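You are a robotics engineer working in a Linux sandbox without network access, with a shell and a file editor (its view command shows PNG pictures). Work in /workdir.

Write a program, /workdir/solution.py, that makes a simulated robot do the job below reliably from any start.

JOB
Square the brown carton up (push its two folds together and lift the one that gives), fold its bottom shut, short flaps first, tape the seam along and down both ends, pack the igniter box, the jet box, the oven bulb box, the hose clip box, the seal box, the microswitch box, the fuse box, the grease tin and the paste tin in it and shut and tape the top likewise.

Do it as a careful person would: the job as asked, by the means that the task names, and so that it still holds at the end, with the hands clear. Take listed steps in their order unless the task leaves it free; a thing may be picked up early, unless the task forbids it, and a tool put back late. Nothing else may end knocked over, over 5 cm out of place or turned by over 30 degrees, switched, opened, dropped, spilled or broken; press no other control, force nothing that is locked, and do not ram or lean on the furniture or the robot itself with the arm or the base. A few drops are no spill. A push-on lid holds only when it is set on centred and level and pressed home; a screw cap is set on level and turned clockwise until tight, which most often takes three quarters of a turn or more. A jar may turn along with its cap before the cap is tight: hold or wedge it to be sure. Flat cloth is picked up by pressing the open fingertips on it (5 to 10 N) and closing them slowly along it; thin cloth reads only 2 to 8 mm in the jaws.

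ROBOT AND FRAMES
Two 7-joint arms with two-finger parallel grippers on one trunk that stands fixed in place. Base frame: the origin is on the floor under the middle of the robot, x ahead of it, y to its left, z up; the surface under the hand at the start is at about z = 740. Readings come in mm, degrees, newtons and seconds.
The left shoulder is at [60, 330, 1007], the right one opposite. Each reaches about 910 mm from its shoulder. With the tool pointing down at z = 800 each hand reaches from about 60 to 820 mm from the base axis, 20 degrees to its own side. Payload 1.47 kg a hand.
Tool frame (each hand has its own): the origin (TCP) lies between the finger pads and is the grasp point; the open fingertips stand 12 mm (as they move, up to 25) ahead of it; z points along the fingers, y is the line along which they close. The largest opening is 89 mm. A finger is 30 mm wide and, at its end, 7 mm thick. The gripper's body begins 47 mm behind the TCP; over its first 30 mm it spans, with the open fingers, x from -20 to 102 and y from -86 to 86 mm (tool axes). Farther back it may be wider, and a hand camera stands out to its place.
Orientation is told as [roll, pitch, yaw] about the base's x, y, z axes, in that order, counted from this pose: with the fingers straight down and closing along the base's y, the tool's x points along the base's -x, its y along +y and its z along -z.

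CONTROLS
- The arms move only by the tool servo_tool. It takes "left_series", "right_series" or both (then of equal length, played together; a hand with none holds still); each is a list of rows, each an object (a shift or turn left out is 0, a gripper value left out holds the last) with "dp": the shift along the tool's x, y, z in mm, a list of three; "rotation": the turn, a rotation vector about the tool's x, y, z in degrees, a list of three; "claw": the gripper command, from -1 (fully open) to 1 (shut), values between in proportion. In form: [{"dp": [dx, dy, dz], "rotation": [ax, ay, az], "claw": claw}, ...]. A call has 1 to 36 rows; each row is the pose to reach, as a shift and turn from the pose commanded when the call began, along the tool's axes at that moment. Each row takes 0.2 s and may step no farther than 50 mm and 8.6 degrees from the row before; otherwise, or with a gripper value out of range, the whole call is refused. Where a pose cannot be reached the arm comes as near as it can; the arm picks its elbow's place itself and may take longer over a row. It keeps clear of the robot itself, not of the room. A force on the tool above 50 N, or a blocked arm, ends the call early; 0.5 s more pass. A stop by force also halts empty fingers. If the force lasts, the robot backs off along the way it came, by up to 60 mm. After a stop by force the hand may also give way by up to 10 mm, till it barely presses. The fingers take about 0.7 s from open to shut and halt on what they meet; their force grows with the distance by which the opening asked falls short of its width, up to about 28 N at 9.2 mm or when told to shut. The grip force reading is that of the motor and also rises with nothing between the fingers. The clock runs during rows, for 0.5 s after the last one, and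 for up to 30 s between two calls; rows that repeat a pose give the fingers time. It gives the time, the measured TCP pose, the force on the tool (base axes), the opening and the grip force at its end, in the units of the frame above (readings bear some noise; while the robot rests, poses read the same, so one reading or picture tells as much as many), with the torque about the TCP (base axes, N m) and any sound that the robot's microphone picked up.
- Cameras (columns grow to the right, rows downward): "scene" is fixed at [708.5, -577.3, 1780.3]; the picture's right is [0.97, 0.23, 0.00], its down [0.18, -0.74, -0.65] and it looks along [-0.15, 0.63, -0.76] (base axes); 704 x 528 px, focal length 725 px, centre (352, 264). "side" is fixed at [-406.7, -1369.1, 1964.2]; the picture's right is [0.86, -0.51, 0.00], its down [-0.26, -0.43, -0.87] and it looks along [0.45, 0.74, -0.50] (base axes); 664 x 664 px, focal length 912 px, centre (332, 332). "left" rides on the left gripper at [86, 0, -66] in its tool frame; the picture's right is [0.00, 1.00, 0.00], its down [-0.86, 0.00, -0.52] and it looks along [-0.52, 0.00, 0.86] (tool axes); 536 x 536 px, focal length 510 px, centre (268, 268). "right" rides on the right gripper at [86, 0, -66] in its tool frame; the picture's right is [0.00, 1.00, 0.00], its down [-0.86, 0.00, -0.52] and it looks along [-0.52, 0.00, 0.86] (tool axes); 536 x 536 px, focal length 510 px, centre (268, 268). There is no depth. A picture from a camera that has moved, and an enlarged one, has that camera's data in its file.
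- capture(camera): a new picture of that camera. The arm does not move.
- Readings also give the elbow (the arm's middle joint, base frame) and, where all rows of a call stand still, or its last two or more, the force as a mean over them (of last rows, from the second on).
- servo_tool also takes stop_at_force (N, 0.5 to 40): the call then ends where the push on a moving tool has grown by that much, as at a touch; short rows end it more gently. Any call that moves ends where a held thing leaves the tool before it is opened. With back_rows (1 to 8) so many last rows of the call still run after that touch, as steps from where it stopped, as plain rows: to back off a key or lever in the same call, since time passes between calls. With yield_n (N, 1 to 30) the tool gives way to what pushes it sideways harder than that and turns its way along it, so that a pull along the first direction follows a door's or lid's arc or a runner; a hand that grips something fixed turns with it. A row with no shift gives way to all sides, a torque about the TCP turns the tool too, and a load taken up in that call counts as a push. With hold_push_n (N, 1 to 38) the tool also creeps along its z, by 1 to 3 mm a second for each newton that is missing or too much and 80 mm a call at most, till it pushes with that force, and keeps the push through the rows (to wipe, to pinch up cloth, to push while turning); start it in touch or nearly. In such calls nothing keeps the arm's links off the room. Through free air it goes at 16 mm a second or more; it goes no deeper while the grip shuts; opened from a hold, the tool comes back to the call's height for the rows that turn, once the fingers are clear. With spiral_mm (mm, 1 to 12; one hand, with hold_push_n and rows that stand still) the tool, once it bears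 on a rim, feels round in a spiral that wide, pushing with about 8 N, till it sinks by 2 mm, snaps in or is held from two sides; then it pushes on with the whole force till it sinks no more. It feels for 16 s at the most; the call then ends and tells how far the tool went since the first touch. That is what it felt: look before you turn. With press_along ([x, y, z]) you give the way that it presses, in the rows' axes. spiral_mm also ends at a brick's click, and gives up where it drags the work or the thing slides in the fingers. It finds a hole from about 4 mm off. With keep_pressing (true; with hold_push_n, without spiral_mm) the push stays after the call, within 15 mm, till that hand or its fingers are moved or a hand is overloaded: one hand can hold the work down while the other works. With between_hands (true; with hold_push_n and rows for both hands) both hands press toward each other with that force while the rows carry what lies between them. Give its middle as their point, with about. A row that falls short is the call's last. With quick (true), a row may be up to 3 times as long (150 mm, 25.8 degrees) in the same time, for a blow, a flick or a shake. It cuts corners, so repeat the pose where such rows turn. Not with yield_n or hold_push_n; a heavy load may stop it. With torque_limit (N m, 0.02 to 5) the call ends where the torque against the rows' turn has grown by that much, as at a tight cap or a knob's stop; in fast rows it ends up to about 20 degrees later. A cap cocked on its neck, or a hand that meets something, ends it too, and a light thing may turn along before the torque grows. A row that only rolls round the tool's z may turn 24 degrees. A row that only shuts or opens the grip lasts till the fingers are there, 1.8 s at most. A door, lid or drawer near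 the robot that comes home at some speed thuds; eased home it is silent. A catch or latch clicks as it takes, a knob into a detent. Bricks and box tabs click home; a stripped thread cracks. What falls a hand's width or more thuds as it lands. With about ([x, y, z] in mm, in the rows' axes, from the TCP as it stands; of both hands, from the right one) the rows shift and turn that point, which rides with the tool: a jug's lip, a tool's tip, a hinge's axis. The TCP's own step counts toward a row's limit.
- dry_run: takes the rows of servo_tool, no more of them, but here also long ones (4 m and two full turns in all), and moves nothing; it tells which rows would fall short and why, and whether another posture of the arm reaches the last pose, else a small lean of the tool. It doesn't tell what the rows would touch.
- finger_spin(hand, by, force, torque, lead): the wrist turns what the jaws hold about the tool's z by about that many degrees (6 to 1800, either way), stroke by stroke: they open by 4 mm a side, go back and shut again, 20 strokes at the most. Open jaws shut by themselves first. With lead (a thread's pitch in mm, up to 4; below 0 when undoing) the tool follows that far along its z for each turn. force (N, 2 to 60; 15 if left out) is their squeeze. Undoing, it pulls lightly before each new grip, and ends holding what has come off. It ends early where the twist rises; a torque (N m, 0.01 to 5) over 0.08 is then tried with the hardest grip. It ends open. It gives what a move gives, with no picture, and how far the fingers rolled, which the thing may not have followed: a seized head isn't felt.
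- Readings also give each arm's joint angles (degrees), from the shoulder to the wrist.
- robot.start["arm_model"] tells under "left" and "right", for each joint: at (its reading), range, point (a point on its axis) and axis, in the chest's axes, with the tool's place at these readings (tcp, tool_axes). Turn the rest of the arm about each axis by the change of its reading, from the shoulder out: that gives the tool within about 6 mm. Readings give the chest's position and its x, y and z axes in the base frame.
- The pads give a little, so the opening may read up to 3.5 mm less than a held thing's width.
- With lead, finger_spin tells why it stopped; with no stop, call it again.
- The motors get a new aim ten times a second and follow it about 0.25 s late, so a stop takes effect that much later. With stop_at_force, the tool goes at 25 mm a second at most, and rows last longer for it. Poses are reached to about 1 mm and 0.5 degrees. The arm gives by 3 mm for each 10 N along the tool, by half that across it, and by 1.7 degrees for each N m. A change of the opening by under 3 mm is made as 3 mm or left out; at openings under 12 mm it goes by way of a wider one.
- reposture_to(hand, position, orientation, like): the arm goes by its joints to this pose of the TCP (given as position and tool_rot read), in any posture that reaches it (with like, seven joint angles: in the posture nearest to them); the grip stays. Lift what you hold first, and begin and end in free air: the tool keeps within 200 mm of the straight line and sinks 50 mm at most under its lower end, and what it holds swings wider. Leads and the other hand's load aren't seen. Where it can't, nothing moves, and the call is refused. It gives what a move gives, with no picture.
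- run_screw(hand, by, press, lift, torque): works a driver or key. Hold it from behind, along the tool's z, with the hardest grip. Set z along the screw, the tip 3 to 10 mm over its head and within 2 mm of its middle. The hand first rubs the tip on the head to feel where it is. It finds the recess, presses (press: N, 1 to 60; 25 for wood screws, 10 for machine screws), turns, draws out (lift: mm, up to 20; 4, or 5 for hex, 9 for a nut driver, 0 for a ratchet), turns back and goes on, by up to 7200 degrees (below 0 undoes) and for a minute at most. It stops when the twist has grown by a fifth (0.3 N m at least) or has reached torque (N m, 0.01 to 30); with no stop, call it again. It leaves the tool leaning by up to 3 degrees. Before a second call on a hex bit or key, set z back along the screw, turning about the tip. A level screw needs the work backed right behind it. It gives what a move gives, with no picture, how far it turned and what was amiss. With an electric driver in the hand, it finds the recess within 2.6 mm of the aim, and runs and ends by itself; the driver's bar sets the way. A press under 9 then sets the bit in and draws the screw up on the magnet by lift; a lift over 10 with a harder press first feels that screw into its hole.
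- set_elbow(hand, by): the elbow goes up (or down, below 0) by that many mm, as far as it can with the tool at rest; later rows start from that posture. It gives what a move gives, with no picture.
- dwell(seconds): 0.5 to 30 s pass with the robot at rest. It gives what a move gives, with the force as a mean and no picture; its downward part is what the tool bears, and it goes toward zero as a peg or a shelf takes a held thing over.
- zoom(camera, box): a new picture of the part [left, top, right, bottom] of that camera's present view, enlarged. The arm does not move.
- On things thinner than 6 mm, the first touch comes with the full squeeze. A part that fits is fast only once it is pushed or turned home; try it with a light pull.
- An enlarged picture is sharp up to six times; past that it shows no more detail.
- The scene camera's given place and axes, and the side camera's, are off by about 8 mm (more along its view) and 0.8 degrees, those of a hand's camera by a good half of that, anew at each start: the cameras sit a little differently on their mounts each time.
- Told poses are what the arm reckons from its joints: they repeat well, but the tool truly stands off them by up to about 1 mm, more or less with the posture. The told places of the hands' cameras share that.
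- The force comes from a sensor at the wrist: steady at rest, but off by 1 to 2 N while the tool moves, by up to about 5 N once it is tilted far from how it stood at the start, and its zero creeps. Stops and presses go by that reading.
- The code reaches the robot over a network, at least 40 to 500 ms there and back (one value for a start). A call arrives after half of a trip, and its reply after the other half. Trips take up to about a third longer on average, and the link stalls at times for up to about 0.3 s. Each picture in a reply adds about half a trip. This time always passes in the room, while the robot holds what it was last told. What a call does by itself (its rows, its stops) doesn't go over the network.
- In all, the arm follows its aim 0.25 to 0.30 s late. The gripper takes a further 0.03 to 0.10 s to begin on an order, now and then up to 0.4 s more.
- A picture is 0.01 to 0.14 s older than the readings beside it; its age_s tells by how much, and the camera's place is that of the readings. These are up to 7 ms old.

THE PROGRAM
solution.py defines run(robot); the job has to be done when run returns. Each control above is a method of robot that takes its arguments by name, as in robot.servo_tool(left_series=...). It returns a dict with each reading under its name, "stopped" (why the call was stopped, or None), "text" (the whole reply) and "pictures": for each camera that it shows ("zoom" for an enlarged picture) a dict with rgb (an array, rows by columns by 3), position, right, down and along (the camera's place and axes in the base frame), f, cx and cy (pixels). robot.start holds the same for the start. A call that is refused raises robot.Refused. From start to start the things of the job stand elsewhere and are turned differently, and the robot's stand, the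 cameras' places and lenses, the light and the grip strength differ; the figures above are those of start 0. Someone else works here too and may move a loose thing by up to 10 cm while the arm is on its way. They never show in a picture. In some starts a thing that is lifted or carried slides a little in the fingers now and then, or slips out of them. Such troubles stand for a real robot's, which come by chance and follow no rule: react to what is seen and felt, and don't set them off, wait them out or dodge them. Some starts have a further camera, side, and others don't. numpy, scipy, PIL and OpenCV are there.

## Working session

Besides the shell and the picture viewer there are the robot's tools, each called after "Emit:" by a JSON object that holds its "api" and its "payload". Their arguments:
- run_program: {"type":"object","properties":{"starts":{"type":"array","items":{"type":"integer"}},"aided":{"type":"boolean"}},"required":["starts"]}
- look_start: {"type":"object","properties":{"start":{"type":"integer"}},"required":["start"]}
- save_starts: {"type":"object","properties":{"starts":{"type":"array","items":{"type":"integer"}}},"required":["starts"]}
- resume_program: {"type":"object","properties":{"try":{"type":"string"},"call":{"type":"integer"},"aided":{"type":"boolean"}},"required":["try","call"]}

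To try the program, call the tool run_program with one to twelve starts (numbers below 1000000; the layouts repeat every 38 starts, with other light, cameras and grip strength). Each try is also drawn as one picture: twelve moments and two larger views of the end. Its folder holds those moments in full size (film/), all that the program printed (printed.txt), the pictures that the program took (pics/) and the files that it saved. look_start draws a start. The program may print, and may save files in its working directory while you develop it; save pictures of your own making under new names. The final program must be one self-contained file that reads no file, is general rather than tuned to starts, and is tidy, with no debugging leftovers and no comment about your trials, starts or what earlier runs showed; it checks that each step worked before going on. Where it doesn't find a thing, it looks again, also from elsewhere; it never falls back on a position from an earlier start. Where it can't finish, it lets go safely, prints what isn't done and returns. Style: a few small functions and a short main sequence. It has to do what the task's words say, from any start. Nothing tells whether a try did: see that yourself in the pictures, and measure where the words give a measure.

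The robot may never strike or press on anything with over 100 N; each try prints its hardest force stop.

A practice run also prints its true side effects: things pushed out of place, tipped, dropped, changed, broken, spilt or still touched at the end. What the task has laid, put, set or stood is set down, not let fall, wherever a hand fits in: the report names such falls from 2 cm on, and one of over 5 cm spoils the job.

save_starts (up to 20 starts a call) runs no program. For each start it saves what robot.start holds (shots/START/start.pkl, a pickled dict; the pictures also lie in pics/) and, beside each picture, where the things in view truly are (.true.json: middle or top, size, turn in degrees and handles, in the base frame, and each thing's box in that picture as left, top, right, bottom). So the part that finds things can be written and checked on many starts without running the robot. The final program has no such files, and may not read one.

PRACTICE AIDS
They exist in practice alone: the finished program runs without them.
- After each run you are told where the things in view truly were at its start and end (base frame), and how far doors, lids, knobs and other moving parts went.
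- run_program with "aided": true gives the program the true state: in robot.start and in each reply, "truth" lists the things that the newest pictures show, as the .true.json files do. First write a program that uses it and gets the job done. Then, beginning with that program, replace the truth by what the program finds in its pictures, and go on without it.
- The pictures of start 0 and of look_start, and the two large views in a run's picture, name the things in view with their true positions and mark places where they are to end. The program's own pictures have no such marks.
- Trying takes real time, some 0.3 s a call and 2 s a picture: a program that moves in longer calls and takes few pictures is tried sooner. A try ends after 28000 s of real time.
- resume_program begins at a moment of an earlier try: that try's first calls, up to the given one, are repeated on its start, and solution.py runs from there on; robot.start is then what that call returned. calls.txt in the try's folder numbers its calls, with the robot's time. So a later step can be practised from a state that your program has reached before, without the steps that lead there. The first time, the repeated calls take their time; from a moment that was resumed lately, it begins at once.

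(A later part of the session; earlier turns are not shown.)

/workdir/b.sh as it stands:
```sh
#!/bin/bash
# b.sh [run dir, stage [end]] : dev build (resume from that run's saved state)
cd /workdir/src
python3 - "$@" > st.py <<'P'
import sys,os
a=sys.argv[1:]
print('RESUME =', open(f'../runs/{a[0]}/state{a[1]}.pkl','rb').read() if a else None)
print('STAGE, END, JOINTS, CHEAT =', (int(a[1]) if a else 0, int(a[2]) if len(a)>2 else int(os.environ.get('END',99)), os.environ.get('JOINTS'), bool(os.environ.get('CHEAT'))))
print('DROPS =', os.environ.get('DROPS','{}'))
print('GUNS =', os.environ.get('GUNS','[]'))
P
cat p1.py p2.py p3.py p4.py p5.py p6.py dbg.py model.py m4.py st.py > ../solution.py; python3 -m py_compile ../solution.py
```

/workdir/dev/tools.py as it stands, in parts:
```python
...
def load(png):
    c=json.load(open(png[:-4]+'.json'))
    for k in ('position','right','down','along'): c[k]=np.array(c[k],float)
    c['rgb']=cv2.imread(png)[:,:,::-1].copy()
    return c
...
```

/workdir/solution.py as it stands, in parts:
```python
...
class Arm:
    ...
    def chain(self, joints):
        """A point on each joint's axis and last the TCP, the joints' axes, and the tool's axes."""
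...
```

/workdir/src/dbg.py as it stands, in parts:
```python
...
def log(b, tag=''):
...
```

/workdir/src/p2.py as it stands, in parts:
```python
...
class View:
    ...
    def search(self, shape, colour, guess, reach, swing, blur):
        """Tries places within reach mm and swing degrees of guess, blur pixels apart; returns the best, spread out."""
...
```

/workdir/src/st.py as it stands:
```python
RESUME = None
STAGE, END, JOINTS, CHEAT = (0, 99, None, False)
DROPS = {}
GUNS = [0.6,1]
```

```bash
cd /workdir && cat src/dbg.py | head -60; cat src/m4.py
```

```text
def say(*a):
    with open('log.txt', 'a') as f: print(*a, file=f)

def T(r): return {t['name'].replace('brown carton ', ''): t for t in r['truth']}
def log(b, tag=''):
    r = b.last; t = T(r) if 'truth' in r else {}; c = t.get('brown carton')
    s = ' '.join(f"{k.replace('bottom','b').replace('top','t').replace(' flap','').replace(' ','_')}={v['now']:.0f}" for k, v in t.items() if 'now' in v and (abs(v['now'] - 90) > 2.5 if 'wall' in k else abs(v['now']) > 2 and abs(v['now'] - 90.3) > 1.5))
    for h in HANDS:
        e = b.pose(h)[0] - b.aim[h][0]; a = np.degrees(Rot.from_matrix(b.pose(h)[1] @ b.aim[h][1].T).magnitude())
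        if np.linalg.norm(e) > 6 or a > 3: s += f' ERR-{h[0]}{np.round(e).astype(int).tolist()}/{a:.0f}'
    if r['left_elbow'][1] > 400 or r['right_elbow'][1] < -480: s += f" ELB{r['left_elbow']}{r['right_elbow']}"
    extra = [l[:330] for l in r['text'].split('\n') if not l.startswith(('time_s', 'left_', 'right_', 'chest', 'left joints', 'right joints'))]
    if JOINTS: s += ' J' + str([round(x) for x in r[JOINTS + '_joint angles']])
    f = lambda h: ','.join(f'{x:.0f}' for x in b.force(h))
    say(f"#{COUNT(b)} {tag} F {f('left')} | {f('right')} {s}", (*[round(x) for x in c['centre']], round(c['yaw']), round(c['tilt'])) if c else '', *extra)
def COUNT(b): return round(b.last['time_s'])
JOINTS = None
def snap(b, point, r, cams=('side',)):
    for cam in cams:
        try: p = b.robot.capture(camera=cam)['pictures'][cam]
        except b.robot.Refused: continue
        d = point - p['position']; z = d @ p['along']; u, v, k = p['cx'] + p['f'] * (d @ p['right']) / z, p['cy'] + p['f'] * (d @ p['down']) / z, p['f'] * r / z
        b.robot.zoom(camera=cam, box=[int(max(0, u - k)), int(max(0, v - k)), int(u + k), int(v + k)])
def record(b, before, part):
    import pickle
    with open('rec.pkl', 'ab') as f:
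        for h in part: pickle.dump((h, before[0][h + '_joint angles'], before[1][h], part[h], b.last[h + '_joint angles'], b.last[h + '_elbow'], b.last['stopped'], b.last['time_s']), f)

SEEN = {}
def keep(b, hand, reply):
    import pickle
    SEEN.clear(); SEEN.update(T(reply) if 'truth' in reply else {}); SEEN['n'] = keep.n = getattr(keep, 'n', 0) + 1
    p = dict(reply['pictures'][hand], gains=b.gains[hand]); p['rgb'] = cv2.imencode('.png', p['rgb'])[1]
    with open('looks.pkl', 'ab') as f: pickle.dump(('look', keep.n, hand, p, b.mounts[hand].copy(), dict(SEEN), b.pose(hand), b.last['time_s']), f)
def true_place(name, like, form=None):
    if 'gun' in name: name = 'red tape gun'
    if name != 'carton':
        t = SEEN.get(name); return t and vec(*t['centre'][:2], like[2] if 'tin' in name else like[2] + wrap(t['yaw'] - like[2], 180))
    c, k = SEEN.get('brown carton'), SEEN.get('back wall')
    if not c: return None
    p = vec(*c['centre'])
    if p[2] < 750: return vec(*(p + 75 * heading(c['yaw']))[:2], like[2] + wrap(c['yaw'] - 90 - like[2], 180))
    if k: q = vec(*k['centre']); return vec(*((p + q) / 2)[:2], like[2] + wrap(bearing(q - p) - 90 - like[2], 180))
    yaw = like[2] + wrap(c['yaw'] - like[2], 90)
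    return vec(*(p + 76.8 * heading(yaw + 90) * np.sign((vec(*like[:2], 0) - p) @ heading(yaw + 90)))[:2], yaw)
def judge(name, match, form=None):
    import pickle
    t = true_place(name, match.place, form); e = None if t is None else match.place - t
    with open('looks.pkl', 'ab') as f: pickle.dump(('fit', SEEN['n'], name, form and tuple(form), match.score, match.place, t), f)
    if name in ITEMS and not form and (match.score < 0.8 and (e is None or abs(e).max() > 20) or match.score > 0.95 and e is not None and abs(e).max() < 2.5): return
    say(f"   see {SEEN['n']} {name} {form[1:] if form else ''} {match.score:.2f}", match.place.round() if e is None else 'err %.1f %.1f %.1f' % tuple(e))
def cheat(b, guess, match):
    t = true_place('carton', guess.place)
    return Carton(match.place if t is None or abs(match.place - t).max() < 6 else t, guess.form)
def inside(box):
    for k, t in SEEN.items():
        if k in ITEMS: d = vec(*t['centre']) - box.at(0, 0, 0); say('  in', k, np.round([d @ box.a, d @ box.c, d[2] - ITEMS[k].size[2] / 2]), ITEMS[k].slot, t.get('tilt'))

def drop(bot, stations):

def resume(bot, steps):
    import pickle
    S = pickle.loads(RESUME); bot.mounts = {h: np.r_[m, 0, 0][:5] for h, m in S['mounts'].items()}; bot.gains = S.get('gains', bot.gains); del steps[:STAGE]
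    return Room(Carton(S['flat'], FLAT), S['gun'], Solid(*S['foot']) if np.ndim(S['foot']) else Solid(S['foot'] + 290, S['flat'][1] - 200, 0, 300, 405, 280, slant=0.55)), Carton(S['box'][0], Form(*S['box'][1]))
def stage(bot, room, box, k):
    import pickle
    say('== stage', k, 'at', bot.last['time_s'])
    pickle.dump(dict(mounts=bot.mounts, gains=bot.gains, box=(box.place, tuple(box.form)), flat=room.flat.place, gun=room.gun, foot=tuple(room.board)), open(f'state{k}.pkl', 'wb'))
    return k <= END
```

```bash
cd /workdir && cat > dev/sj.py <<'E'
# joints of both arms at the short flap fold, for given runs
import sys,pickle,glob,re,numpy as np
def recs(d):
    out=[]
    with open(d+'/rec.pkl','rb') as f:
        while True:
            try: out.append(pickle.load(f))
            except EOFError: return out
for pat in sys.argv[1:]:
  for d in sorted(glob.glob(f'/workdir/runs/{pat}*')):
    try: R=recs(d)
    except Exception: continue
    for l in open(d+'/log.txt'):
        m=re.match(r'#(\d+) (short F|STOP.*other arm)',l)
        if not m: continue
        t=int(m[1]); s=''
        for h in ('left','right'):
            r=[x for x in R if x[0]==h and x[7]<=t+0.6][-1]
            s+=f' {h[0]} {np.round(r[4]).astype(int).tolist()} elb {np.round(r[5]).astype(int).tolist()}'
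        c=re.search(r'\((\d+, -?\d+), \d+, (-?\d+)',l)
        print(d[14:],m[2][:5],c and c.groups(),s)
E
python3 dev/sj.py 064 057 | cut -c1-220
```

```text
064_start44 short ('562, 55', '166')  l [25, 15, 15, 110, -5, 55, -153] elb [169, 264, 1276] r [28, 33, 0, 83, 0, 64, 44] elb [241, -235, 1224]
064_start44 STOP  ('545, 56', '-6')  l [31, 17, 10, 111, -3, 53, -142] elb [169, 253, 1273] r [12, 39, 24, 80, -16, 64, 42] elb [272, -265, 1206]
064_start44 STOP  ('545, 56', '-6')  l [30, 10, 12, 96, -2, 75, -143] elb [143, 270, 1287] r [12, 37, 24, 77, -15, 70, 42] elb [264, -265, 1213]
064_start46 short ('596, 103', '165')  l [21, 15, 13, 110, -4, 55, -159] elb [174, 274, 1276] r [29, 46, 3, 61, -2, 73, 46] elb [277, -209, 1171]
064_start46 short ('576, 104', '-6')  l [33, 21, 0, 113, 0, 45, -151] elb [189, 245, 1261] r [21, 52, 18, 65, -15, 66, 44] elb [298, -223, 1150]
064_start51 short ('560, 7', '165')  l [33, 21, 11, 102, -5, 57, -149] elb [182, 238, 1262] r [12, 29, 14, 90, -8, 62, 44] elb [241, -277, 1237]
064_start65 short ('562, 185', '165')  l [107, 36, -90, 124, 41, 64, 160] elb [58, 149, 1244] r [36, 52, 3, 52, -2, 75, 54] elb [270, -174, 1148]
057_start11 short ('544, 44', '165')  l [32, 14, 10, 111, -3, 54, -152] elb [159, 258, 1279] r [26, 29, 3, 90, -2, 62, 44] elb [227, -247, 1239]
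057_start11 short ('492, 47', '-5')  l [45, 17, 0, 120, 0, 44, -140] elb [155, 235, 1273] r [13, 31, 21, 101, -13, 51, 44] elb [243, -269, 1234]
057_start13 short ('563, 5', '165')  l [34, 21, 10, 101, -4, 58, -148] elb [183, 236, 1261] r [11, 29, 16, 90, -8, 62, 43] elb [241, -280, 1238]
057_start13 short ('520, 5', '-5')  l [39, 26, 8, 106, -5, 48, -134] elb [191, 216, 1249] r [-4, 36, 36, 98, -25, 55, 44] elb [268, -313, 1219]
057_start18 short ('562, 74', '165')  l [34, 13, 3, 113, -1, 54, -157] elb [154, 263, 1281] r [29, 36, 0, 79, 0, 65, 45] elb [245, -226, 1215]
057_start18 short ('506, 77', '-5')  l [40, 15, 0, 121, 0, 43, -143] elb [156, 248, 1276] r [19, 36, 17, 91, -12, 55, 44] elb [255, -247, 1216]
057_start27 short ('562, 183', '165')  l [108, 36, -90, 124, 41, 63, 162] elb [59, 151, 1245] r [36, 52, 3, 51, -3, 77, 53] elb [272, -173, 1145]
057_start27 short ('491, 185', '-5')  l [5, 3, 26, 140, -2, 37, -152] elb [122, 301, 1297] r [40, 46, 1, 74, -1, 60, 47] elb [247, -169, 1174]
057_start33 short ('561, -2', '165')  l [43, 22, 0, 100, 0, 58, -152] elb [175, 221, 1259] r [11, 28, 15, 91, -8, 61, 43] elb [239, -283, 1240]
057_start33 short ('546, -2', '-5')  l [45, 28, -1, 101, 0, 50, -141] elb [192, 200, 1240] r [-5, 39, 36, 93, -26, 57, 45] elb [279, -318, 1208]
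057_start37 short ('564, 86', '165')  l [36, 12, 1, 114, 0, 54, -159] elb [149, 265, 1283] r [28, 36, 3, 78, -2, 66, 46] elb [249, -226, 1212]
057_start37 short ('546, 87', '-6')  l [31, 19, 6, 116, -3, 45, -145] elb [181, 250, 1267] r [16, 44, 22, 78, -17, 61, 45] elb [285, -245, 1183]
057_start8 short ('601, 104', '165')  l [20, 16, 14, 109, -5, 55, -160] elb [177, 275, 1275] r [29, 48, 3, 58, -2, 74, 46] elb [281, -206, 1163]
057_start8 short ('586, 106', '-6')  l [26, 22, 7, 111, -4, 46, -149] elb [200, 253, 1258] r [20, 55, 20, 58, -17, 69, 43] elb [306, -220, 1134]
```

```bash
cd /workdir && ./b.sh && head -30 dev/fake.py | cut -c1-160; grep -n "other arm" runs/*/log.txt | cut -d: -f1 | sort | uniq -c
```

```text
"""Kinematic dry run of solution.py on all layouts, with the arm's least-norm IK."""
import sys, collections; sys.path.insert(0,'/workdir/dev')
from tools import *
from base import Arm
S={}; exec(open('/workdir/solution.py').read(),S)
SKIP=('play','move','grip','lift','press','<module>','unwind','park','servo_tool','track','reposture_to','fly','reposture','<listcomp>','watch','approach','<lam
def step(a,q,p,R):
    for it in range(12):
        pp,RR,pts,axs=a.fk(q); e=np.r_[(p-pp)/300,Rot.from_matrix(R@RR.T).as_rotvec()]
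        if np.linalg.norm(e)<2e-3: break
        J=np.vstack([np.cross(axs,pp-pts).T/300,axs.T]); w=np.ones(7)
        for _ in range(3):
            Jw=J*w; dq=np.degrees(w*(Jw.T@np.linalg.solve(Jw@Jw.T+3e-4*np.eye(6),e)))
            stuck=((q+dq<a.lim[:,0])|(q+dq>a.lim[:,1]))&(w==1)
            if not stuck.any(): break
            w[stuck]=0
        q=np.clip(q+dq*min(1,15/max(1e-9,np.abs(dq).max())),a.lim[:,0],a.lim[:,1])
    return q,pts,np.linalg.norm(e)*300
class Fake:
    class Refused(Exception): pass
    def __init__(s,i,t):
        s.i=i; s.t=t; s.start=dict(start(i)); s.state=dict(s.start); s.state.pop('pictures'); s.state.update(truth=[],stopped=None,text='heard: snap rip'); s.wo
        s.model={h:S['Arm'](h,s.start['arm_model'][h],s.start['chest position']) for h in ('left','right')}
        s.arm={h:Arm(s.start,h) for h in ('left','right')}; s.q={h:np.array(s.start[h+'_joint angles'],float) for h in s.arm}; s.w={h:89 for h in s.arm}
        s.pose={h:(np.array(s.state[h+'_position']),Rot.from_euler('xyz',s.state[h+'_tool_rot'],degrees=True).as_matrix()@S['DOWN']) for h in s.arm}
        s.items=[S['Piece'](n,S['ITEMS'][n].size,(*t[n]['centre'][:2],t[n]['yaw'])).solid() for n in S['ITEMS']]
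        g=t['red tape gun']; G=S['turned']([0,0,1],g['yaw']); P=lambda x,y:(np.array(g['centre'])+G@[x,y,0])[:2]
        s.gun=[(*P(34.5,9.5),0,0,0,56,54.5,0),(*P(-94,-18.5),g['yaw'],60,11,45,0,0),(*P(115,-35),g['yaw'],40,28,58,0,0)]
        s.wall=max(465,max(x[1] for x in s.items)+72); s.count=collections.Counter(); s.prev=None
    def dwell(s,**k): return dict(s.state)
      2 runs/042_start20/log.txt
      1 runs/046_start13/log.txt
      3 runs/064_start44/log.txt
```

```bash
cd /workdir && grep "other arm" runs/042_start20/log.txt runs/046_start13/log.txt | cut -c1-330; cat > dev/aa.py <<'E'
# least distance between the two arms' links at the short flap fold
import sys,pickle,glob,re,numpy as np
sys.path.insert(0,'/workdir/dev')
S={}; exec(open('/workdir/solution.py').read(),S)
def recs(d):
    out=[]
    with open(d+'/rec.pkl','rb') as f:
        while True:
            try: out.append(pickle.load(f))
            except EOFError: return out
M=pickle.loads(S['MODEL']); A={h:S['Arm'](h,M[h],[0,0,1007]) for h in M if h in('left','right')}
def pts(h,q):
    p,_,t=A[h].chain(np.array(q,float)); return p,t
def seg(a,b,n=12): return np.linspace(a,b,n)
def dist(ql,qr):
    (pl,tl),(pr,tr)=pts('left',ql),pts('right',qr)
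    def parts(p,t): return dict(fore=seg(p[3],p[4]),f2=seg(p[4],p[5]),w=seg(p[5],p[6]),tool=seg(p[7]-247*t[:,2],p[7]-85*t[:,2]))
    L,R=parts(pl,tl),parts(pr,tr)
    d={(a,b):np.linalg.norm(L[a][:,None]-R[b][None],axis=2).min() for a in L for b in R}
    return sorted((round(v),k) for k,v in d.items())[:3]
if __name__=='__main__':
  print(np.round(pts('left',[31,17,10,111,-3,53,-142])[0])); print(np.round(pts('right',[12,39,24,80,-16,64,42])[0]))
  for pat in sys.argv[1:]:
    for d in sorted(glob.glob(f'/workdir/runs/{pat}*')):
      try: R=recs(d)
      except Exception: continue
      for l in open(d+'/log.txt'):
        m=re.match(r'#(\d+) (short F|STOP.*other arm)',l)
        if not m: continue
        t=int(m[1]); q=[[x for x in R if x[0]==h and x[7]<=t+0.6][-1][4] for h in ('left','right')]
        c=re.search(r'\((\d+, -?\d+), \d+, (-?\d+)',l)
        print(d[14:],m[2][:5],c and c.groups(),dist(*q))
E
python3 dev/aa.py 064 057_start8 057_start37 057_start33| cut -c1-200
```

```text
runs/042_start20/log.txt:#956 STOP F 0,0,-0 | -0,-0,0 left_t=92 front_t=-61 back_t=-61 ERR-l[0, 0, 9]/0 ERR-r[0, 0, 19]/1 (597, 50, 792, -15, 90) left hand out of reach, approached as far as the arm can: row 1 (row 1: the arm would meet the other arm; short by 11.0 mm and 0.0 degrees)
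runs/042_start20/log.txt:#956 TROUBLE the left hand could not reach its goal F 0,0,-0 | -0,-0,0 left_t=92 front_t=-61 back_t=-61 (597, 50, 792, -15, 90) left hand out of reach, approached as far as the arm can: row 1 (row 1: the arm would meet the other arm; short by 11.0 mm and 0.0 degrees)
runs/046_start13/log.txt:#683 STOP F -0,0,0 | 0,0,-3 back_wall=120 right_wall=60 ERR-l[-3, -7, 22]/0 ERR-r[-16, 3, 15]/0  hardest press of base, trunk or arm so far: 35 N stops so far: 3 stopped in row 5 (left hand): the arm was blocked (arm near the other arm); the commanded pose is now the measured one
[[  60.  330. 1007.]
 [  60.  330. 1007.]
 [ 133.  286. 1287.]
 [ 171.  253. 1272.]
 [ 408.   40. 1124.]
 [ 408.   40. 1124.]
 [ 463.  -11. 1026.]
 [ 460.  -11.  876.]]
[[  60. -330. 1007.]
 [  60. -330. 1007.]
 [ 240. -292. 1235.]
 [ 272. -263. 1205.]
 [ 553.  -69. 1124.]
 [ 553.  -69. 1124.]
 [ 613.  -21. 1028.]
 [ 614.  -19.  878.]]
064_start44 short ('562, 55', '166') [(99, ('tool', 'fore')), (102, ('tool', 'f2')), (102, ('tool', 'w'))]
064_start44 STOP  ('545, 56', '-6') [(102, ('tool', 'fore')), (110, ('tool', 'f2')), (110, ('tool', 'w'))]
064_start44 STOP  ('545, 56', '-6') [(101, ('tool', 'fore')), (101, ('w', 'fore')), (110, ('tool', 'f2'))]
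064_start46 short ('596, 103', '165') [(103, ('tool', 'fore')), (106, ('tool', 'f2')), (106, ('tool', 'w'))]
064_start46 short ('576, 104', '-6') [(96, ('tool', 'fore')), (100, ('tool', 'f2')), (100, ('tool', 'w'))]
064_start51 short ('560, 7', '165') [(100, ('tool', 'fore')), (105, ('tool', 'f2')), (105, ('tool', 'w'))]
064_start65 short ('562, 185', '165') [(115, ('tool', 'f2')), (115, ('tool', 'fore')), (115, ('tool', 'w'))]
057_start8 short ('601, 104', '165') [(102, ('tool', 'fore')), (105, ('tool', 'f2')), (105, ('tool', 'w'))]
057_start8 short ('586, 106', '-6') [(95, ('tool', 'fore')), (100, ('tool', 'f2')), (100, ('tool', 'w'))]
057_start37 short ('564, 86', '165') [(104, ('tool', 'fore')), (107, ('tool', 'f2')), (107, ('tool', 'w'))]
057_start37 short ('546, 87', '-6') [(97, ('tool', 'fore')), (101, ('tool', 'f2')), (101, ('tool', 'w'))]
057_start33 short ('561, -2', '165') [(97, ('tool', 'fore')), (102, ('tool', 'f2')), (102, ('tool', 'w'))]
057_start33 short ('546, -2', '-5') [(97, ('tool', 'fore')), (102, ('tool', 'f2')), (102, ('tool', 'w'))]
```

```bash
cd /workdir && cat src/p4.py
```

```text
# ---------------------------------------------------------------- taping

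GUN_GRIP = axes(X * sin(46) - Z * cos(46), X)   # at this lean the handle rests against the palm and cannot pivot


def find_gun(bot, guess):
    return seek(bot, "right", "tape gun", [gun_shape()], RED + ORANGE, guess, 150, 45, 400)[0]


def gun_grip(place):
    return put(HANDLE + GUN_HEIGHT * Z, place), turned(Z, place[2]) @ GUN_GRIP


def grip_handle(bot, pose):
    bot.approach(dict(right=shifted(pose, 50 * Z)), dict(right=pose))
    bot.grip("right", 0)
    log(bot, f"gun {bot.opening('right')} {bot.last['right_grasp_force']}")  #D
    if abs(bot.opening("right") - 22) > 3:
        bot.grip("right", 46)
        raise Trouble("the hand did not close on the gun's handle")
    bot.carrying = "right"


def release_handle(bot, pose):
    bot.move(dict(right=shifted(pose, -1 * Z)), step=4, stop_at_force=6)
    bot.carrying = None
    bot.grip("right", 46)
    bot.move(dict(right=shifted(pose, 100 * Z)), step=15)
    bot.lift("right")


def take_gun(bot, place):
    """Grips the gun by its handle and lifts it."""
    pose = gun_grip(place)
    bot.fly(above(dict(right=pose), TABLE + 250), dict(right=shifted(pose, 100 * Z)), dict(right=pose), widths=dict(right=46))
    bot.move(dict(right=shifted(pose, 100 * Z)), step=20)
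    match = bot.look("right").find(gun_shape(), RED + ORANGE, place, 15, 6)
    judge("tape gun", match)  #D
    if match.score < SURE["tape gun"]:
        raise Trouble("the tape gun is no longer where it was")
    pose = gun_grip(vec(*match.place[:2], place[2]))
    grip_handle(bot, pose)
    bot.look("right")  #D
    bot.move(dict(right=shifted(pose, 60 * Z)), step=8)
    bot.move(above(dict(right=pose), TABLE + 250), step=20)


def lay_gun(bot, place):
    pose = gun_grip(place)
    bot.fly(above(dict(right=pose), TABLE + 250), dict(right=shifted(pose, 100 * Z)), dict(right=pose))
    bot.move(dict(right=shifted(pose, 100 * Z)), dict(right=shifted(pose, 30 * Z)), step=20)
    release_handle(bot, pose)


def topple_gun(bot, place, rest):
    """Pushes a gun that stands on an edge over, onto its plate."""
    roll = gun_shape(rest)[0].mean((0, 1)) + 30 * Z
    before, after = (dict(right=eased("right", placed(put(roll + way * GUN_RESTS[rest][:, 2], place), axes(-Z, X), tip(0) * Z)))
                     for way in (55, -55))
    bot.fly(above(before, TABLE + 250), before, after, widths=dict(right=0))
    bot.approach(before)
    bot.move(after, step=5, stop_at_force=10)
    bot.lift("right")


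def retrieve_gun(bot, place, over, home):
    """Takes a fallen gun by the end of its handle and drags it home. One that lies turned over is lifted till it hangs
    in the jaws, and is let down on its other side."""
    def hand(point, place, lean=0, side=1):
        nose = side * heading(place[2])
        return dict(right=eased("right", (put(point * (1, side, 1), place), axes(nose * sin(lean) - Z * cos(lean), nose)), 0 * Z))

    start, high = hand(HANDLE_END, place, 0, -1 if over else 1), put(vec(-30, -80, 320), home)
    if over:
        path = [above(start, TABLE + 200), *(hand(320 * Z, (*high[:2], yaw)) for yaw in (place[2] + 180, home[2])),
                *(hand(HANDLE_END + 280 * vec(1 - cos(angle), 0, sin(angle)), home, min(angle, 45)) for angle in range(80, 0, -15))]
    else:
        path = [hand(HANDLE_END + 20 * Z, on_the_way) for on_the_way in np.linspace(place, (*home[:2], place[2] + wrap(home[2] - place[2])), 8)]
    bot.fly(above(start, TABLE + 250), start, *path, widths=dict(right=56))
    grip_handle(bot, start["right"])
    for goal in path: bot.move(goal, step=12, turn=4); gunlog(bot)  #F    bot.move(*path, step=12, turn=4)
    release_handle(bot, hand(HANDLE_END, home)["right"])


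def recover_gun(bot, home):
    """Seeks a gun that has fallen, in whatever way it rests, and works it back toward its home."""
    place, shapes = home, [gun_shape(rest) for rest in range(len(GUN_RESTS))]
    for reach, swing, distance in ((260, 180, 560), (30, 15, 400)):
        place, rest = seek(bot, "right", "fallen gun", shapes, ORANGE, place, reach, swing, distance)
    if rest < 2:
        retrieve_gun(bot, place, rest, home)
    else:
        topple_gun(bot, place, rest)


def return_gun(bot, home):
    """Lays the gun back, and fetches it anew till it is seen to lie there."""
    for _ in range(5):
        try:
            if bot.carrying:
                lay_gun(bot, home)
            view = watch(bot, "right", put(0 * Z, home), 400, -100)
            if view.find(gun_shape(), RED + ORANGE, home, 10, 5).score > SURE["tape gun"]:
                return
            recover_gun(bot, home)
        except Trouble as trouble:
            print(f"laying the tape gun back: {trouble}")
            log(bot, f"TROUBLE {trouble}")  #D
            bot.let_go()
    raise Trouble("the tape gun could not be laid back")


def holding(box, top, a, height, tilt):
    """The left hand's pose with a finger on each long flap, astride the seam."""
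    return dict(left=placed(box.at(a, 0, top + height), leaning(-box.a, tilt) @ turned(Z, 180), vec(0, 0, tip(70))))


def hold_shut(bot, box, top, a, tilt):
    unloaded = bot.force("left")
    bot.move(holding(box, top, a, 0, tilt), step=8)
    bot.press("left", -Z, 18, unloaded, 0.4)
    log(bot, "held")  #D


def let_go_of_flaps(bot, box):
    bot.move(dict(left=shifted(bot.aim["left"], 45 * Z)), step=6, widths=dict(left=76))
    bot.move(dict(left=shifted(bot.aim["left"], 25 * Z - 170 * box.c)))


def tape_seam(bot, box):
    """Rolls tape up the far end, along the seam and down the near end, and cuts it there."""
    def roller(a, height, pitch, c=0):
        forward = -Z * cos(pitch) - box.a * sin(pitch)
        gun = np.c_[forward, np.cross(box.c, forward), box.c]
        return dict(right=(box.at(a, c, top + height) + gun @ (HANDLE - ROLLER), gun @ GUN_GRIP))

    top, wall = box.top, HALF_LONG + ROLLER_RADIUS
    aside = [dict(left=shifted(holding(box, top, a, 70, tilt)["left"], -170 * box.c)) for a, tilt in ((80, 20), (-40, 0))]
    bot.fly(above(holding(box, top, 80, 75, 20)), holding(box, top, 80, 0, 20), *aside, holding(box, top, -40, 0, 0),
            widths=dict(left=70))
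    bot.move(holding(box, top, 80, 75, 20))
    hold_shut(bot, box, top, 80, 20)
    beside = roller(-10, 70 - top, 0, 200), roller(-wall - 15, 10, 0, 130)
    bot.fly(*beside, roller(-wall, -55, 0), roller(-wall, 9, 0), roller(-40, 9, 18),
            roller(95, 5, 50), roller(wall, -59, 52), roller(wall + 40, -60, 34), roller(wall + 40, 40, 34))
    bot.move(beside[1], roller(-wall - 15, -10, 0), roller(-wall - 15, -55, 0), step=25, turn=5)
    bot.wait(0.5)
    bot.look("right")  #D
    unloaded = bot.force("right")
    log(bot, "free")  #D
    bot.move(roller(-wall + 4, -55, 0), step=4)
    wall -= 4 + bot.press("right", box.a, 5.4, unloaded, 1.5)
    bot.move(roller(-wall, -8, 0), step=5)
    log(bot, "far top")  #D
    bot.move(roller(-wall, 0, 0), roller(-wall + 2, 6, 0), roller(-108, 9, 2), roller(-96, 9, 5), step=3)
    log(bot, "on top")  #D
    face = 9 - bot.press("right", -Z, 8, unloaded, 0.35)
    bot.move(roller(-72, face, 5), step=6)
    let_go_of_flaps(bot, box)
    log(bot, "left off")  #D
    bot.move(roller(-40, face - 1, 18), roller(30, face - 4, 40), step=6, turn=4)
    log(bot, "middle")  #D
    bot.move(roller(95, face - 6, 50), step=6, turn=4)
    log(bot, "near")  #D
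    bot.move({"left": shifted(holding(box, top, -40, 45, 0)["left"], -170 * box.c)}, holding(box, top, -40, 45, 0),
             widths=dict(left=70))
    hold_shut(bot, box, top, -40, 0)
    wall = HALF_LONG + ROLLER_RADIUS
    bot.move(roller(wall + 2, face - 6, 52), step=3)
    log(bot, "over")  #D
    wall -= 8
    bot.move(roller(wall + 8, -7, 52), roller(wall, -9, 52), roller(wall, -12, 52), step=3)
    log(bot, "round")  #D
    wall -= bot.press("right", -box.a, 6.5, unloaded, 1.0)
    def real():  #D
        p, r = bot.pose("right"); g = r @ GUN_GRIP.T; q = p + g @ (ROLLER - HANDLE) - box.at(0, 0, top)  #D
        return f"real {q @ box.a:.1f} {q[2]:.1f} {np.degrees(np.arctan2(-g[:, 0] @ box.a, -g[2, 0])):.1f}"  #D
    bot.move(roller(wall, -59, 52), step=5)
    log(bot, "deep " + real())  #D
    for depth in (-59, -50):
        bot.heard = ""
        for pitch in (46, 42, 38, 34):
            blade = (BLADE - ROLLER) @ vec(sin(pitch), cos(pitch), 0) - ROLLER_RADIUS
            bot.move(roller(wall + max(0, blade), depth, pitch), turn=2)
            log(bot, f"cut {pitch} " + real())  #D
            if "snap" in bot.heard:
                break
        bot.move(roller(HALF_LONG + 25, depth, pitch), step=6)
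        if "snap" in bot.heard:
            break
        bot.move(roller(HALF_LONG + 25, -50, 42), step=6)
    bot.move(roller(HALF_LONG + 55, -60, 34), step=6)
    log(bot, "off")  #D
    bot.look("right")  #D
    let_go_of_flaps(bot, box)
    bot.park("left")
    bot.move(roller(HALF_LONG + 55, 60, 34), roller(60, 60, 15, 170), step=25, turn=5)


def tape_length(bot, box, end):
    """How far the tape reaches down the near wall (end 1) or the far wall (end -1)."""
    focus = LENS + 260 * SIGHT
    pose = placed(box.at(end * HALF_LONG, 0, box.top - 30), axes(-Z, end * box.a), focus)
    hand = "right" if end > 0 else min(HANDS, key=lambda hand: stretch(hand, pose))
    bot.fly(above({hand: pose}), {hand: eased(hand, pose, focus)}, widths={hand: 89})
    bot.move({hand: eased(hand, pose, focus)})
    view, depths = bot.look(hand), np.arange(10, 90)
    bot.park(hand)
    on, off = (np.median([view.sample(view.hsv.transpose(2, 0, 1), 1, view.project(box.at(end * HALF_LONG, c, box.top) - depths[:, None] * Z), 0)
                          for c in spots], 0) for spots in ((-12, -6, 0, 6, 12), (-50, -40, 40, 50)))
    say("sat", end, (on[::6] * 100).astype(int), (off[::16] * 100).astype(int))  #D
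    return depths[np.argmin(np.r_[on - off > 0.08, False][1:])]


def tape(bot, box, _, home):
    """Fetches the gun, tapes the seam and lays the gun back. If somebody has moved the gun, its home follows part way."""
    place = find_gun(bot, home)
    home[:] = place + (home - place) / max(1, np.hypot(*(home - place)[:2]) / 35, abs(home[2] - place[2]) / 18)
    try:
        take_gun(bot, place)
        tape_seam(bot, box)
    except Trouble as trouble:
        log(bot, f"TROUBLE {trouble}")  #D
        bot.back_off()
        bot.park("left")
        if bot.carrying or isinstance(trouble, Slipped):
            return_gun(bot, home)
        raise
    return_gun(bot, home)
```

```bash
cd /workdir && grep -E "see .*gun|TROUBLE" runs/064_start51/log.txt | cut -c1-200 | head; grep -h "see .*gun" runs/057*/log.txt runs/064*/log.txt | awk '{for(i=1;i<=NF;i++) if($i ~ /^[01]\.[0-9][0-9]$/){print $i; break}}' | sort | uniq -c | tr '\n' ' '; cat dev/sh.py; cat dev/per.py | head -40
```

```text
   see 6 tape gun  1.08 err 0.8 -4.2 0.5
   see 12 tape gun  1.08 err 0.7 -4.2 0.4
   see 13 tape gun  0.76 err 5.6 -3.0 1.0
#263 TROUBLE FINAL the tape gun is no longer where it was F 0,-0,0 | 0,0,0 back_b=50 (559, 2, 866, 165, 90)
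      1 0.44       1 0.51       1 0.55       1 0.59       1 0.65       1 0.68       1 0.71       2 0.72       1 0.73       1 0.74       1 0.75       3 0.76       4 0.78       2 0.79       2 0.80       2 0.81       1 0.82       1 0.84       1 0.91       1 0.93       1 0.94       3 0.95       3 0.99       4 1.01       6 1.02      12 1.03       6 1.04       3 1.05       1 1.06       6 1.08       3 1.09       3 1.10       9 1.11       6 1.12       4 1.13       5 1.14       9 1.15       2 1.16       4 1.17 from per import *
# sh.py run cols size k...
L=looks(sys.argv[1]); n=int(sys.argv[2]); S=int(sys.argv[3]); ims=[]
for k in sys.argv[4:]:
    im=cv2.resize(cv2.imdecode(L[int(k)]['pic']['rgb'],1)[:,:,::-1],(S,S),interpolation=cv2.INTER_AREA); cv2.putText(im,k,(4,16),0,.55,(0,255,255),2); ims.append(im)
ims+=[0*ims[0]]*(-len(ims)%n); cv2.imwrite('/workdir/v/a.png',np.vstack([np.hstack(ims[i:i+n]) for i in range(0,len(ims),n)]))
import sys, json, time; sys.path.insert(0,'/workdir/dev')
import tools
exec(open('/workdir/src/p1.py').read()+open('/workdir/src/p2.py').read())
np.set_printoptions(precision=1,suppress=True,linewidth=200)
def draw(view, fits, crop=None, k=2):
    im=cv2.resize(view.raw[:,:,::-1],None,fx=k,fy=k,interpolation=cv2.INTER_CUBIC)
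    for shape,place in fits:
        r=max(np.linalg.norm(p[..., :2], axis=-1).max() for p in shape)
        for u,v in (view.project(put(view.trace(shape,place,r/25)[0],place))+0.5)*k-0.5: cv2.circle(im,(int(round(u)),int(round(v))),1,(0,255,0),-1)
    return im
def things(f): return {t['name']:t for t in json.load(open(f[:-4]+'.true.json'))['things']}
import pickle
def looks(run):
    L={}; f=open(f'/workdir/runs/{run}/looks.pkl','rb')
    while True:
        try: r=pickle.load(f)
        except EOFError: return L
        if r[0]=='look': p=dict(r[3]); L[r[1]]=dict(hand=r[2],pic=p,mount=r[4],truth=r[5],pose=r[6],time=r[7],fits=[])
        else: L[r[1]]['fits'].append(r[2:])
def view(l,mount=None): return View(dict(l['pic'],rgb=cv2.imdecode(l['pic']['rgb'],1)),np.r_[l['mount'],0,0][:5] if mount is None else mount,l['pic'].get('gains',1))
def true_mount(L,hand='left'):
    """mount from items at their true places"""
    V=[]
    for l in L.values():
        if l['hand']!=hand: continue
        v=None
        for name,form,score,place,t in l['fits']:
            if 'box' in name and t is not None and score>1.1 and abs(place-t).max()<9:
                v=v or view(l); V.append((v,v.snap(item_shape(name),place,2),t))
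    r=least_squares(lambda m:np.concatenate([v.misses(p,t,m) for v,p,t in V]),np.zeros(6),loss='soft_l1',f_scale=.7)
    return r.x,np.abs(r.fun).mean(),len(V)
```

```bash
cd /workdir && cat src/p2.py
```

```text
# ---------------------------------------------------------------- the things of the job

# A colour is a list of ranges of hue, saturation and brightness.
TAN, ORANGE = [(28, 40, 0.4, 0.8, 0.1, 1)], [(14, 36, 0.6, 1, 0.42, 1)]
TINTED_TAN, CARD_RGB = [(22, 46, 0.27, 0.62, 0.35, 1)], vec(0.62, 0.488, 0.339)    # before and after the white balance
RED = [(-12, 13, 0.5, 1, 0.2, 1), (-12, 9, 0.28, 1, 0.55, 1)]
BLACK = [(-20, 340, 0, 0.33, 0, 0.25), (-20, 340, 0, 0.2, 0, 0.37)]

# Width, length and height, the slot in the carton as a and c, and the colour.
Item = collections.namedtuple("Item", "size slot colour")
ITEMS = {
    "igniter box": Item((40, 55, 36), (23, -46), [(200, 240, 0.18, 1, 0.1, 1)]),
    "jet box": Item((36, 50, 28), (-48, 48), [(37, 60, 0.5, 1, 0.3, 1), (38, 60, 0.24, 1, 0.72, 1)]),
    "oven bulb box": Item((34, 56, 34), (25, 48), [(25, 70, 0, 0.23, 0.45, 1)]),
    "hose clip box": Item((42, 52, 32), (30, 2), [(75, 143, 0.11, 1, 0.1, 1)]),
    "seal box": Item((38, 48, 26), (-52, -46), [(15, 29, 0.58, 1, 0.35, 1), (15, 28, 0.28, 1, 0.68, 1)]),
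    "microswitch box": Item((36, 54, 30), (-45, 2), [(250, 335, 0.08, 1, 0.3, 1), (250, 335, 0.18, 1, 0.1, 1)]),
    "fuse box": Item((36, 46, 24), (10, 47), [(143, 198, 0.16, 1, 0.1, 1)]),
    "grease tin": Item((44, 44, 32), (-7, -1), RED),
    "paste tin": Item((44, 44, 32), (10, -47), BLACK),
}

LONG, WIDE, HIGH, FLAP, CARD = 220.0, 150.0, 101.0, 75.0, 3.6   # between the creases; the card's thickness
HALF_LONG, HALF_WIDE = LONG / 2 + CARD, WIDE / 2 + CARD         # outside
TAPE = 48.0
BOTTOM_UP, UPRIGHT = FLAP + HIGH + 2.8, HIGH + CARD             # height of the shut face over the table

# A form of the carton: which way it stands, and the angles of the short and long flaps above and below.
Form = collections.namedtuple("Form", "stand upper lower")
OPEN, SPREAD, HALF_SHUT, SHUT = (0, 0), (0, -61), (90, 46), (90, 90)
FLAT = Form("flat", OPEN, OPEN)

# Points of the tape gun as it lies: x from the handle to the roller, z up, origin in its middle.
GUN_HEIGHT = 29.0
ROLLER, ROLLER_RADIUS = vec(141.5, -50.5, 0), 12.0
BLADE, HANDLE, HANDLE_END = vec(130, -24, 0), vec(-56, -18.5, 3), vec(-126, -18.5, GUN_HEIGHT)
# It may rest on its side plate, turned over, or on either edge.
GUN_RESTS = np.eye(3), turned(Y, -4) @ turned(X, 180), turned(Y, -22) @ turned(X, -90), turned(Y, -6) @ turned(X, 90)


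# A shape is a list of upright prisms, each an array of its base's and its top's corners, standing on z = 0.

def slab(corner, u, v, w):
    base = corner + np.array([0 * u, u, u + v, v])
    return np.array([base, base + w])


def drum(centre, radius, height):
    base = centre + radius * np.array([heading(angle) for angle in range(0, 360, 15)])
    return np.array([base, base + height * Z])


def gun_shape(rest=0):
    """The gun in one of its GUN_RESTS. Its side plate hardly shows while it lies on it."""
    plate = np.array([[(x, y, z) for x, y in ((-37, -28), (146, -47), (66, 23), (-37, 23))] for z in (0, 3)])
    parts = [drum(vec(34.5, 9.5, 5), 54.5, 48), drum(vec(34.5, 9.5, 53), 37, 1), drum(ROLLER + 5 * Z, ROLLER_RADIUS, 48),
             slab(vec(-154, -29.5, GUN_HEIGHT - 15), 120 * X, 22 * Y, 30 * Z), plate]
    parts = [prism @ GUN_RESTS[rest].T for prism in parts]
    return [prism - min(prism[..., 2].min() for prism in parts) * Z for prism in parts[:5 if rest else 4]]


def carton_shape(form):
    """The carton with its seam along x, or, if it is flat or on end, with its upper flaps toward -x."""
    side = WIDE * heading(2 if form.stand == "flat" else 90)
    corners = np.array([0 * X, LONG * X, LONG * X + side, side]) - (LONG * X + side) / 2
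    panels = []
    for k in range(4):
        run = corners[(k + 1) % 4] - corners[k]
        along, out = unit(run), np.cross(unit(run), Z)
        panels.append(slab(corners[k] - HIGH / 2 * Z, run, HIGH * Z, CARD * out))
        for up, angles in ((Z, form.upper), (-Z, form.lower)):
            angle = angles[1 - k % 2]
            hinge = corners[k] + 3 * along + CARD / 2 * out + (HIGH / 2 - CARD * (k % 2)) * up
            thick = CARD * (out * cos(angle) + up * sin(angle))
            panels.append(slab(hinge - thick / 2, run - 6 * along, FLAP * (up * cos(angle) - out * sin(angle)), thick))
    if form.upper == SHUT:
        panels.append(slab(vec(-HALF_LONG, -TAPE / 2, (HIGH + CARD) / 2), 2 * HALF_LONG * X, TAPE * Y, Z))
    panels = np.array(panels) @ {"flat": np.c_[Z, X, Y], "on end": np.c_[-Z, Y, X]}.get(form.stand, np.eye(3))
    return list(panels - panels[..., 2].min() * Z)


# ---------------------------------------------------------------- seeing

LENS, SIGHT = vec(86, 0, -66), unit(vec(-0.52, 0, 0.86))    # a hand's camera in its tool frame
FINGER_OUTLINE = [((14.7, 52.4, 0), (14.7, 52.4, 10)), ((14.8, 52, 11.5), (14.8, 47, 11.5)),
                  ((11.5, 44.5, 11.2), (-10.5, 44.5, 11.2)), ((-12.4, 43.7, 9), (-12.4, 43.7, -6))]
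SURE = {"carton": 0.8, "tape gun": 0.8, "fallen gun": 0.64, "item": 0.95}   # scores from which a match is trusted
Match = collections.namedtuple("Match", "score place")      # a place is x, y and yaw


def put(points, place):
    return points @ turned(Z, place[2]).T + vec(place[0], place[1], TABLE)


def outline(shape, eye, spacing):
    """Points on those edges of a shape that can be seen from eye, and the edges' directions."""
    edges = [(ring[k - 1], ring[k]) for prism in shape for ring in prism for k in range(len(ring))]
    edges += [pair for prism in shape if prism.shape[1] == 4 for pair in zip(*prism)]
    first, last = np.array(edges).transpose(1, 0, 2)
    lengths = np.linalg.norm(last - first, axis=1)
    marks = np.arange(spacing / 2, lengths.sum(), spacing)
    edge = np.searchsorted(lengths.cumsum(), marks)
    directions = ((last - first) / lengths[:, None])[edge]
    points = last[edge] - directions * (lengths.cumsum()[edge] - marks)[:, None]
    seen = np.ones(len(points), bool)
    for base, top in shape:
        rise, anchors = top[0] - base[0], np.r_[base, base[:1], top[:1]]
        normals = np.r_[np.cross(base - np.roll(base, 1, 0), rise), [rise, rise]]
        normals /= np.linalg.norm(normals, axis=1)[:, None] * np.sign(
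            np.sum(normals * (anchors - (base + top).mean(0) / 2), axis=1))[:, None]
        outside, rate = points @ normals.T - np.sum(normals * anchors, axis=1) + 0.3, (eye - points) @ normals.T + 1e-9
        seen &= np.where(rate < 0, -outside / rate, 0).max(1).clip(0) >= np.where(rate > 0, -outside / rate, 1).min(1)
    return points[seen], directions[seen]


class View:
    """A hand camera's picture. mount is how far the camera is off its told place (mm, own axes) and aim (pixels).

    gains balance its colours. Shapes are sought on the table, or on the plane through the pose ground."""

    def __init__(self, picture, mount, gains=1, ground=(TABLE * Z, np.eye(3))):
        self.focus, self.centre = picture["f"], vec(picture["cx"], picture["cy"]) - 0.5 + mount[3:]
        self.frame = ground[1].T @ np.array([picture[key] for key in ("right", "down", "along")], float).T
        self.position = (vec(*picture["position"]) - ground[0]) @ ground[1] + TABLE * Z + self.frame @ mount[:3]
        self.rgb = cv2.GaussianBlur(np.float32(picture["rgb"] / 255 * gains).clip(0, 1), (0, 0), 0.9)
        self.hsv = cv2.cvtColor(self.rgb, cv2.COLOR_RGB2HSV)
        self.hsv[..., 0] = (self.hsv[..., 0] + 20) % 360 - 20
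        slopes = np.gradient(np.log(self.rgb + 0.1), axis=(1, 0))
        energy = [sum(((cos(angle) * slopes[0] + sin(angle) * slopes[1]) ** 2).transpose(2, 0, 1))
                  for angle in range(0, 180, 15)]
        self.edges = np.sqrt(np.float32(energy - 3 * np.roll(energy, 6, 0)).clip(0))   # by the direction across them
        self.barred = []    # solids in which nothing is sought
        self.raw = picture["rgb"]  #D

    def project(self, points):
        local = (points - self.position) @ self.frame
        return self.centre + self.focus * local[..., :2] / local[..., 2:].clip(20)

    def coloured(self, colour):
        return np.float32(np.any([cv2.inRange(self.hsv, vec(*span[::2]), vec(*span[1::2])) for span in colour], 0))

    def sample(self, layers, layer, pixels, beyond):
        """The layers' values at pixels; beyond stands in for what lies off the picture."""
        column, row = np.moveaxis(pixels.round().astype(int), -1, 0)
        height, width = layers.shape[1:]
        inside = (column > 2) & (column < width - 3) & (row > 2) & (row < height - 3)
        return np.where(inside, layers[layer, row.clip(0, height - 1), column.clip(0, width - 1)], beyond)

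    def trace(self, shape, place, spacing):
        """A placed shape's visible edge points, the direction across each in the picture, and its layer of edges."""
        points, directions = outline(shape, (self.position - put(0 * Z, place)) @ turned(Z, place[2]), spacing)
        run = self.project(put(points + directions, place)) - self.project(put(points, place))
        angles = np.degrees(np.arctan2(run[:, 0], -run[:, 1]))
        return points, np.c_[cos(angles), sin(angles)], (angles / 15).round().astype(int) % 12

    def search(self, shape, colour, guess, reach, swing, blur):
        """Tries places within reach mm and swing degrees of guess, blur pixels apart; returns the best, spread out."""
        middles = np.concatenate([np.broadcast_to(prism.mean((0, 1)), prism.shape).reshape(-1, 3) for prism in shape])
        corners = np.concatenate([prism.reshape(-1, 3) for prism in shape])
        inner = np.r_[0.25 * corners + 0.75 * middles, 0.7 * corners + 0.3 * middles]
        outer = (corners - corners.mean(0)) * (1.7, 1.7, 1) + corners.mean(0)
        step = blur * np.linalg.norm(put(corners.mean(0), guess) - self.position) / self.focus
        radius = np.linalg.norm(corners[:, :2], axis=1).max()
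        shifts = np.array([(x, y, 0) for x, y in itertools.product(*[ticks(reach, step)] * 2)])[:, None]
        marks = np.array([cv2.blur(cv2.dilate(edges / (edges + 0.04), np.ones((blur, blur))), (blur, blur)) for edges in self.edges])
        likeness = cv2.blur(self.coloured(colour), (blur, blur))[None]
        scores, yaws = [], guess[2] + ticks(swing, np.degrees(step / radius))
        for yaw in yaws:
            place = vec(*guess[:2], yaw)
            points, _, layer = self.trace(shape, place, radius / 10)
            scores.append(sum(weight * self.sample(*maps, self.project(put(local, place) + shifts), 0.25).mean(1)
                              for weight, maps, local in ((1, (marks, layer), points), (0.5, (likeness, 0), inner),
                                                          (-0.3, (likeness, 0), outer))))
        if self.barred:
            scores = np.array(scores) - (gaps(put(0 * Z, guess) + shifts[:, 0], self.barred) < 0)
        best = []
        for index in np.argsort(-np.max(scores, 0))[:300]:
            place = vec(*guess[:2] + shifts[index, 0, :2], yaws[np.argmax(scores, 0)[index]])
            if len(best) < 3 and all(np.hypot(*(place - other.place)[:2]) > 2.5 * step for other in best):
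                best.append(Match(np.max(scores, 0)[index], place))
        return best, step, np.degrees(step / radius)

    def snap(self, shape, place, span):
        """Pairs points of the shape's edges with the strongest edge within span pixels; tells how far off these lie."""
        radius = max(np.linalg.norm(prism[..., :2], axis=-1).max() for prism in shape)
        points, across, layer = self.trace(shape, place, radius / 25)
        offsets, pixels = np.arange(-span, span + 0.1, 0.25), self.project(put(points, place))
        probes = pixels[:, None] + offsets[:, None] * across[:, None]
        strength = map_coordinates(self.edges, [layer[:, None] + 0 * offsets, probes[..., 1], probes[..., 0]], order=1)
        strength = gaussian_filter1d(strength, 3, axis=1, mode="nearest")
        peak = (strength * np.exp(-(offsets / span) ** 2 / 2))[:, 1:-1] * (np.diff(np.sign(np.diff(strength)), axis=1) < 0)
        found = peak.max(1) > 0.015
        return points[found], across[found], probes[found, peak[found].argmax(1) + 1]

    def find(self, shape, colour, guess, reach, swing):
        """The place near guess where the shape matches the picture best."""
        rough, step, turn = self.search(shape, colour, guess, reach, swing, 11)
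        place = max((self.search(shape, colour, match.place, 1.3 * step, min(swing, max(1.3 * turn, 8)), 3)[0][0]
                     for match in rough), key=lambda match: match.score).place
        for span in (3, 2):
            points, across, pixels = self.snap(shape, place, span)

            def misses(change):
                offsets = np.sum((self.project(put(points, place + change)) - pixels) * across, axis=1)
                return np.r_[np.arctan(offsets), change / 20]
            place = place + least_squares(misses, np.zeros(3)).x
        return Match(self.search(shape, colour, place, 0, 0, 3)[0][0].score, place)


def ticks(span, step):
    return np.linspace(-span, span, 2 * int(np.ceil(span / step)) + 1)


def watch(bot, hand, target, distance, twist):
    """A view of the target; twist is the side from which it is seen, counted from the far side."""
    rotation, focus = axes(-Z, heading(bearing(target - SHOULDER[hand]) + twist)), LENS + distance * SIGHT
    bot.fly({hand: eased(hand, placed(target, rotation, focus), focus)}, widths={hand: 89})
    return bot.look(hand)


def seek(bot, hand, name, shapes, colour, guess, reach, swing, nearest):
    """The place of a thing that is thought to be near guess, and which of the shapes it has; looks from several sides."""
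    side = 1 if hand == "left" else -1
    for twist, distance in zip((100, 40, -70, 100), np.linspace(nearest, 680, 4)):
        view = watch(bot, hand, put(0 * Z, guess), distance, side * twist)
        matches = [view.find(shape, colour, guess, reach, swing) for shape in shapes]
        best = int(np.argmax([match.score for match in matches]))
        judge(name, matches[best], best and (0, best))  #D
        if matches[best].score > SURE[name]:
            return matches[best].place, best
    raise Trouble(f"the {name} was not found")


def balance(view, place):
    """The gains that give the flat carton at this place its known colour."""
    column, row = view.project(put(block((-40, 40), (-120, 120), (7, 7), 10), place)).astype(int).clip(0, len(view.rgb) - 1).T
    return CARD_RGB / np.median(view.rgb[row, column], 0)


def calibrate(picture, pose):
    """By how much a hand's camera sits off its told place, from where it sees the outline of its open fingers."""
    view = View(picture, np.zeros(5), ground=pose)
    line = np.concatenate([np.linspace(first, last, 14)[1:-1] for first, last in FINGER_OUTLINE])
    points = np.array([line, line * (1, -1, 1)]) + TABLE * Z
    run = np.diff(view.project(points).reshape(2, -1, 12, 2), axis=2)[:, :, :1].repeat(12, 2).reshape(2, -1, 2)
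    outward = run[..., ::-1] / np.linalg.norm(run, axis=2, keepdims=True) * [[(-1, 1)], [(1, -1)]]
    mount, brightness = np.zeros(3), np.log(view.hsv[..., 2] + 0.05)
    for reach, step in ((12, 1), (2.5, 0.4), (0.8, 0.1)):
        mounts = mount + np.array(list(itertools.product(ticks(reach, step), repeat=3)))
        pixels = view.project(points - (mounts @ view.frame.T)[:, None, None])
        outside, inside = (map_coordinates(brightness, (pixels + (1 + 3 * step) * way * outward).T[::-1], order=1, mode="nearest").T
                           for way in (1, -1))
        scores = np.tanh(outside - inside).mean((1, 2))
        mount = mounts[scores.argmax()]
    return np.r_[mount, 0, 0]


def true_aim(bot, place):
    """Corrects the left camera's aim, so that views from opposite sides agree on where the flat carton lies."""
    distance, fingers = 450, 110    # the camera is turned about the fingers, which it sees right already
    views = [watch(bot, "left", put(0 * Z, place), distance, twist) for twist in (-80, 100)]
    scores, places = zip(*(view.find(carton_shape(FLAT), TAN, place, 25, 5) for view in views))
    for score, seen in zip(scores, places): judge("carton", Match(score, seen), FLAT)  #D
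    if min(scores) > SURE["carton"]:
        errors = [view.project(put(0 * Z, seen)) - view.project(put(0 * Z, np.mean(places, 0))) for view, seen in zip(views, places)]
        error = np.mean(errors, 0) / (1 - fingers / distance)
        bot.mounts["left"] += np.r_[error * fingers / views[0].focus, 0, error]
```

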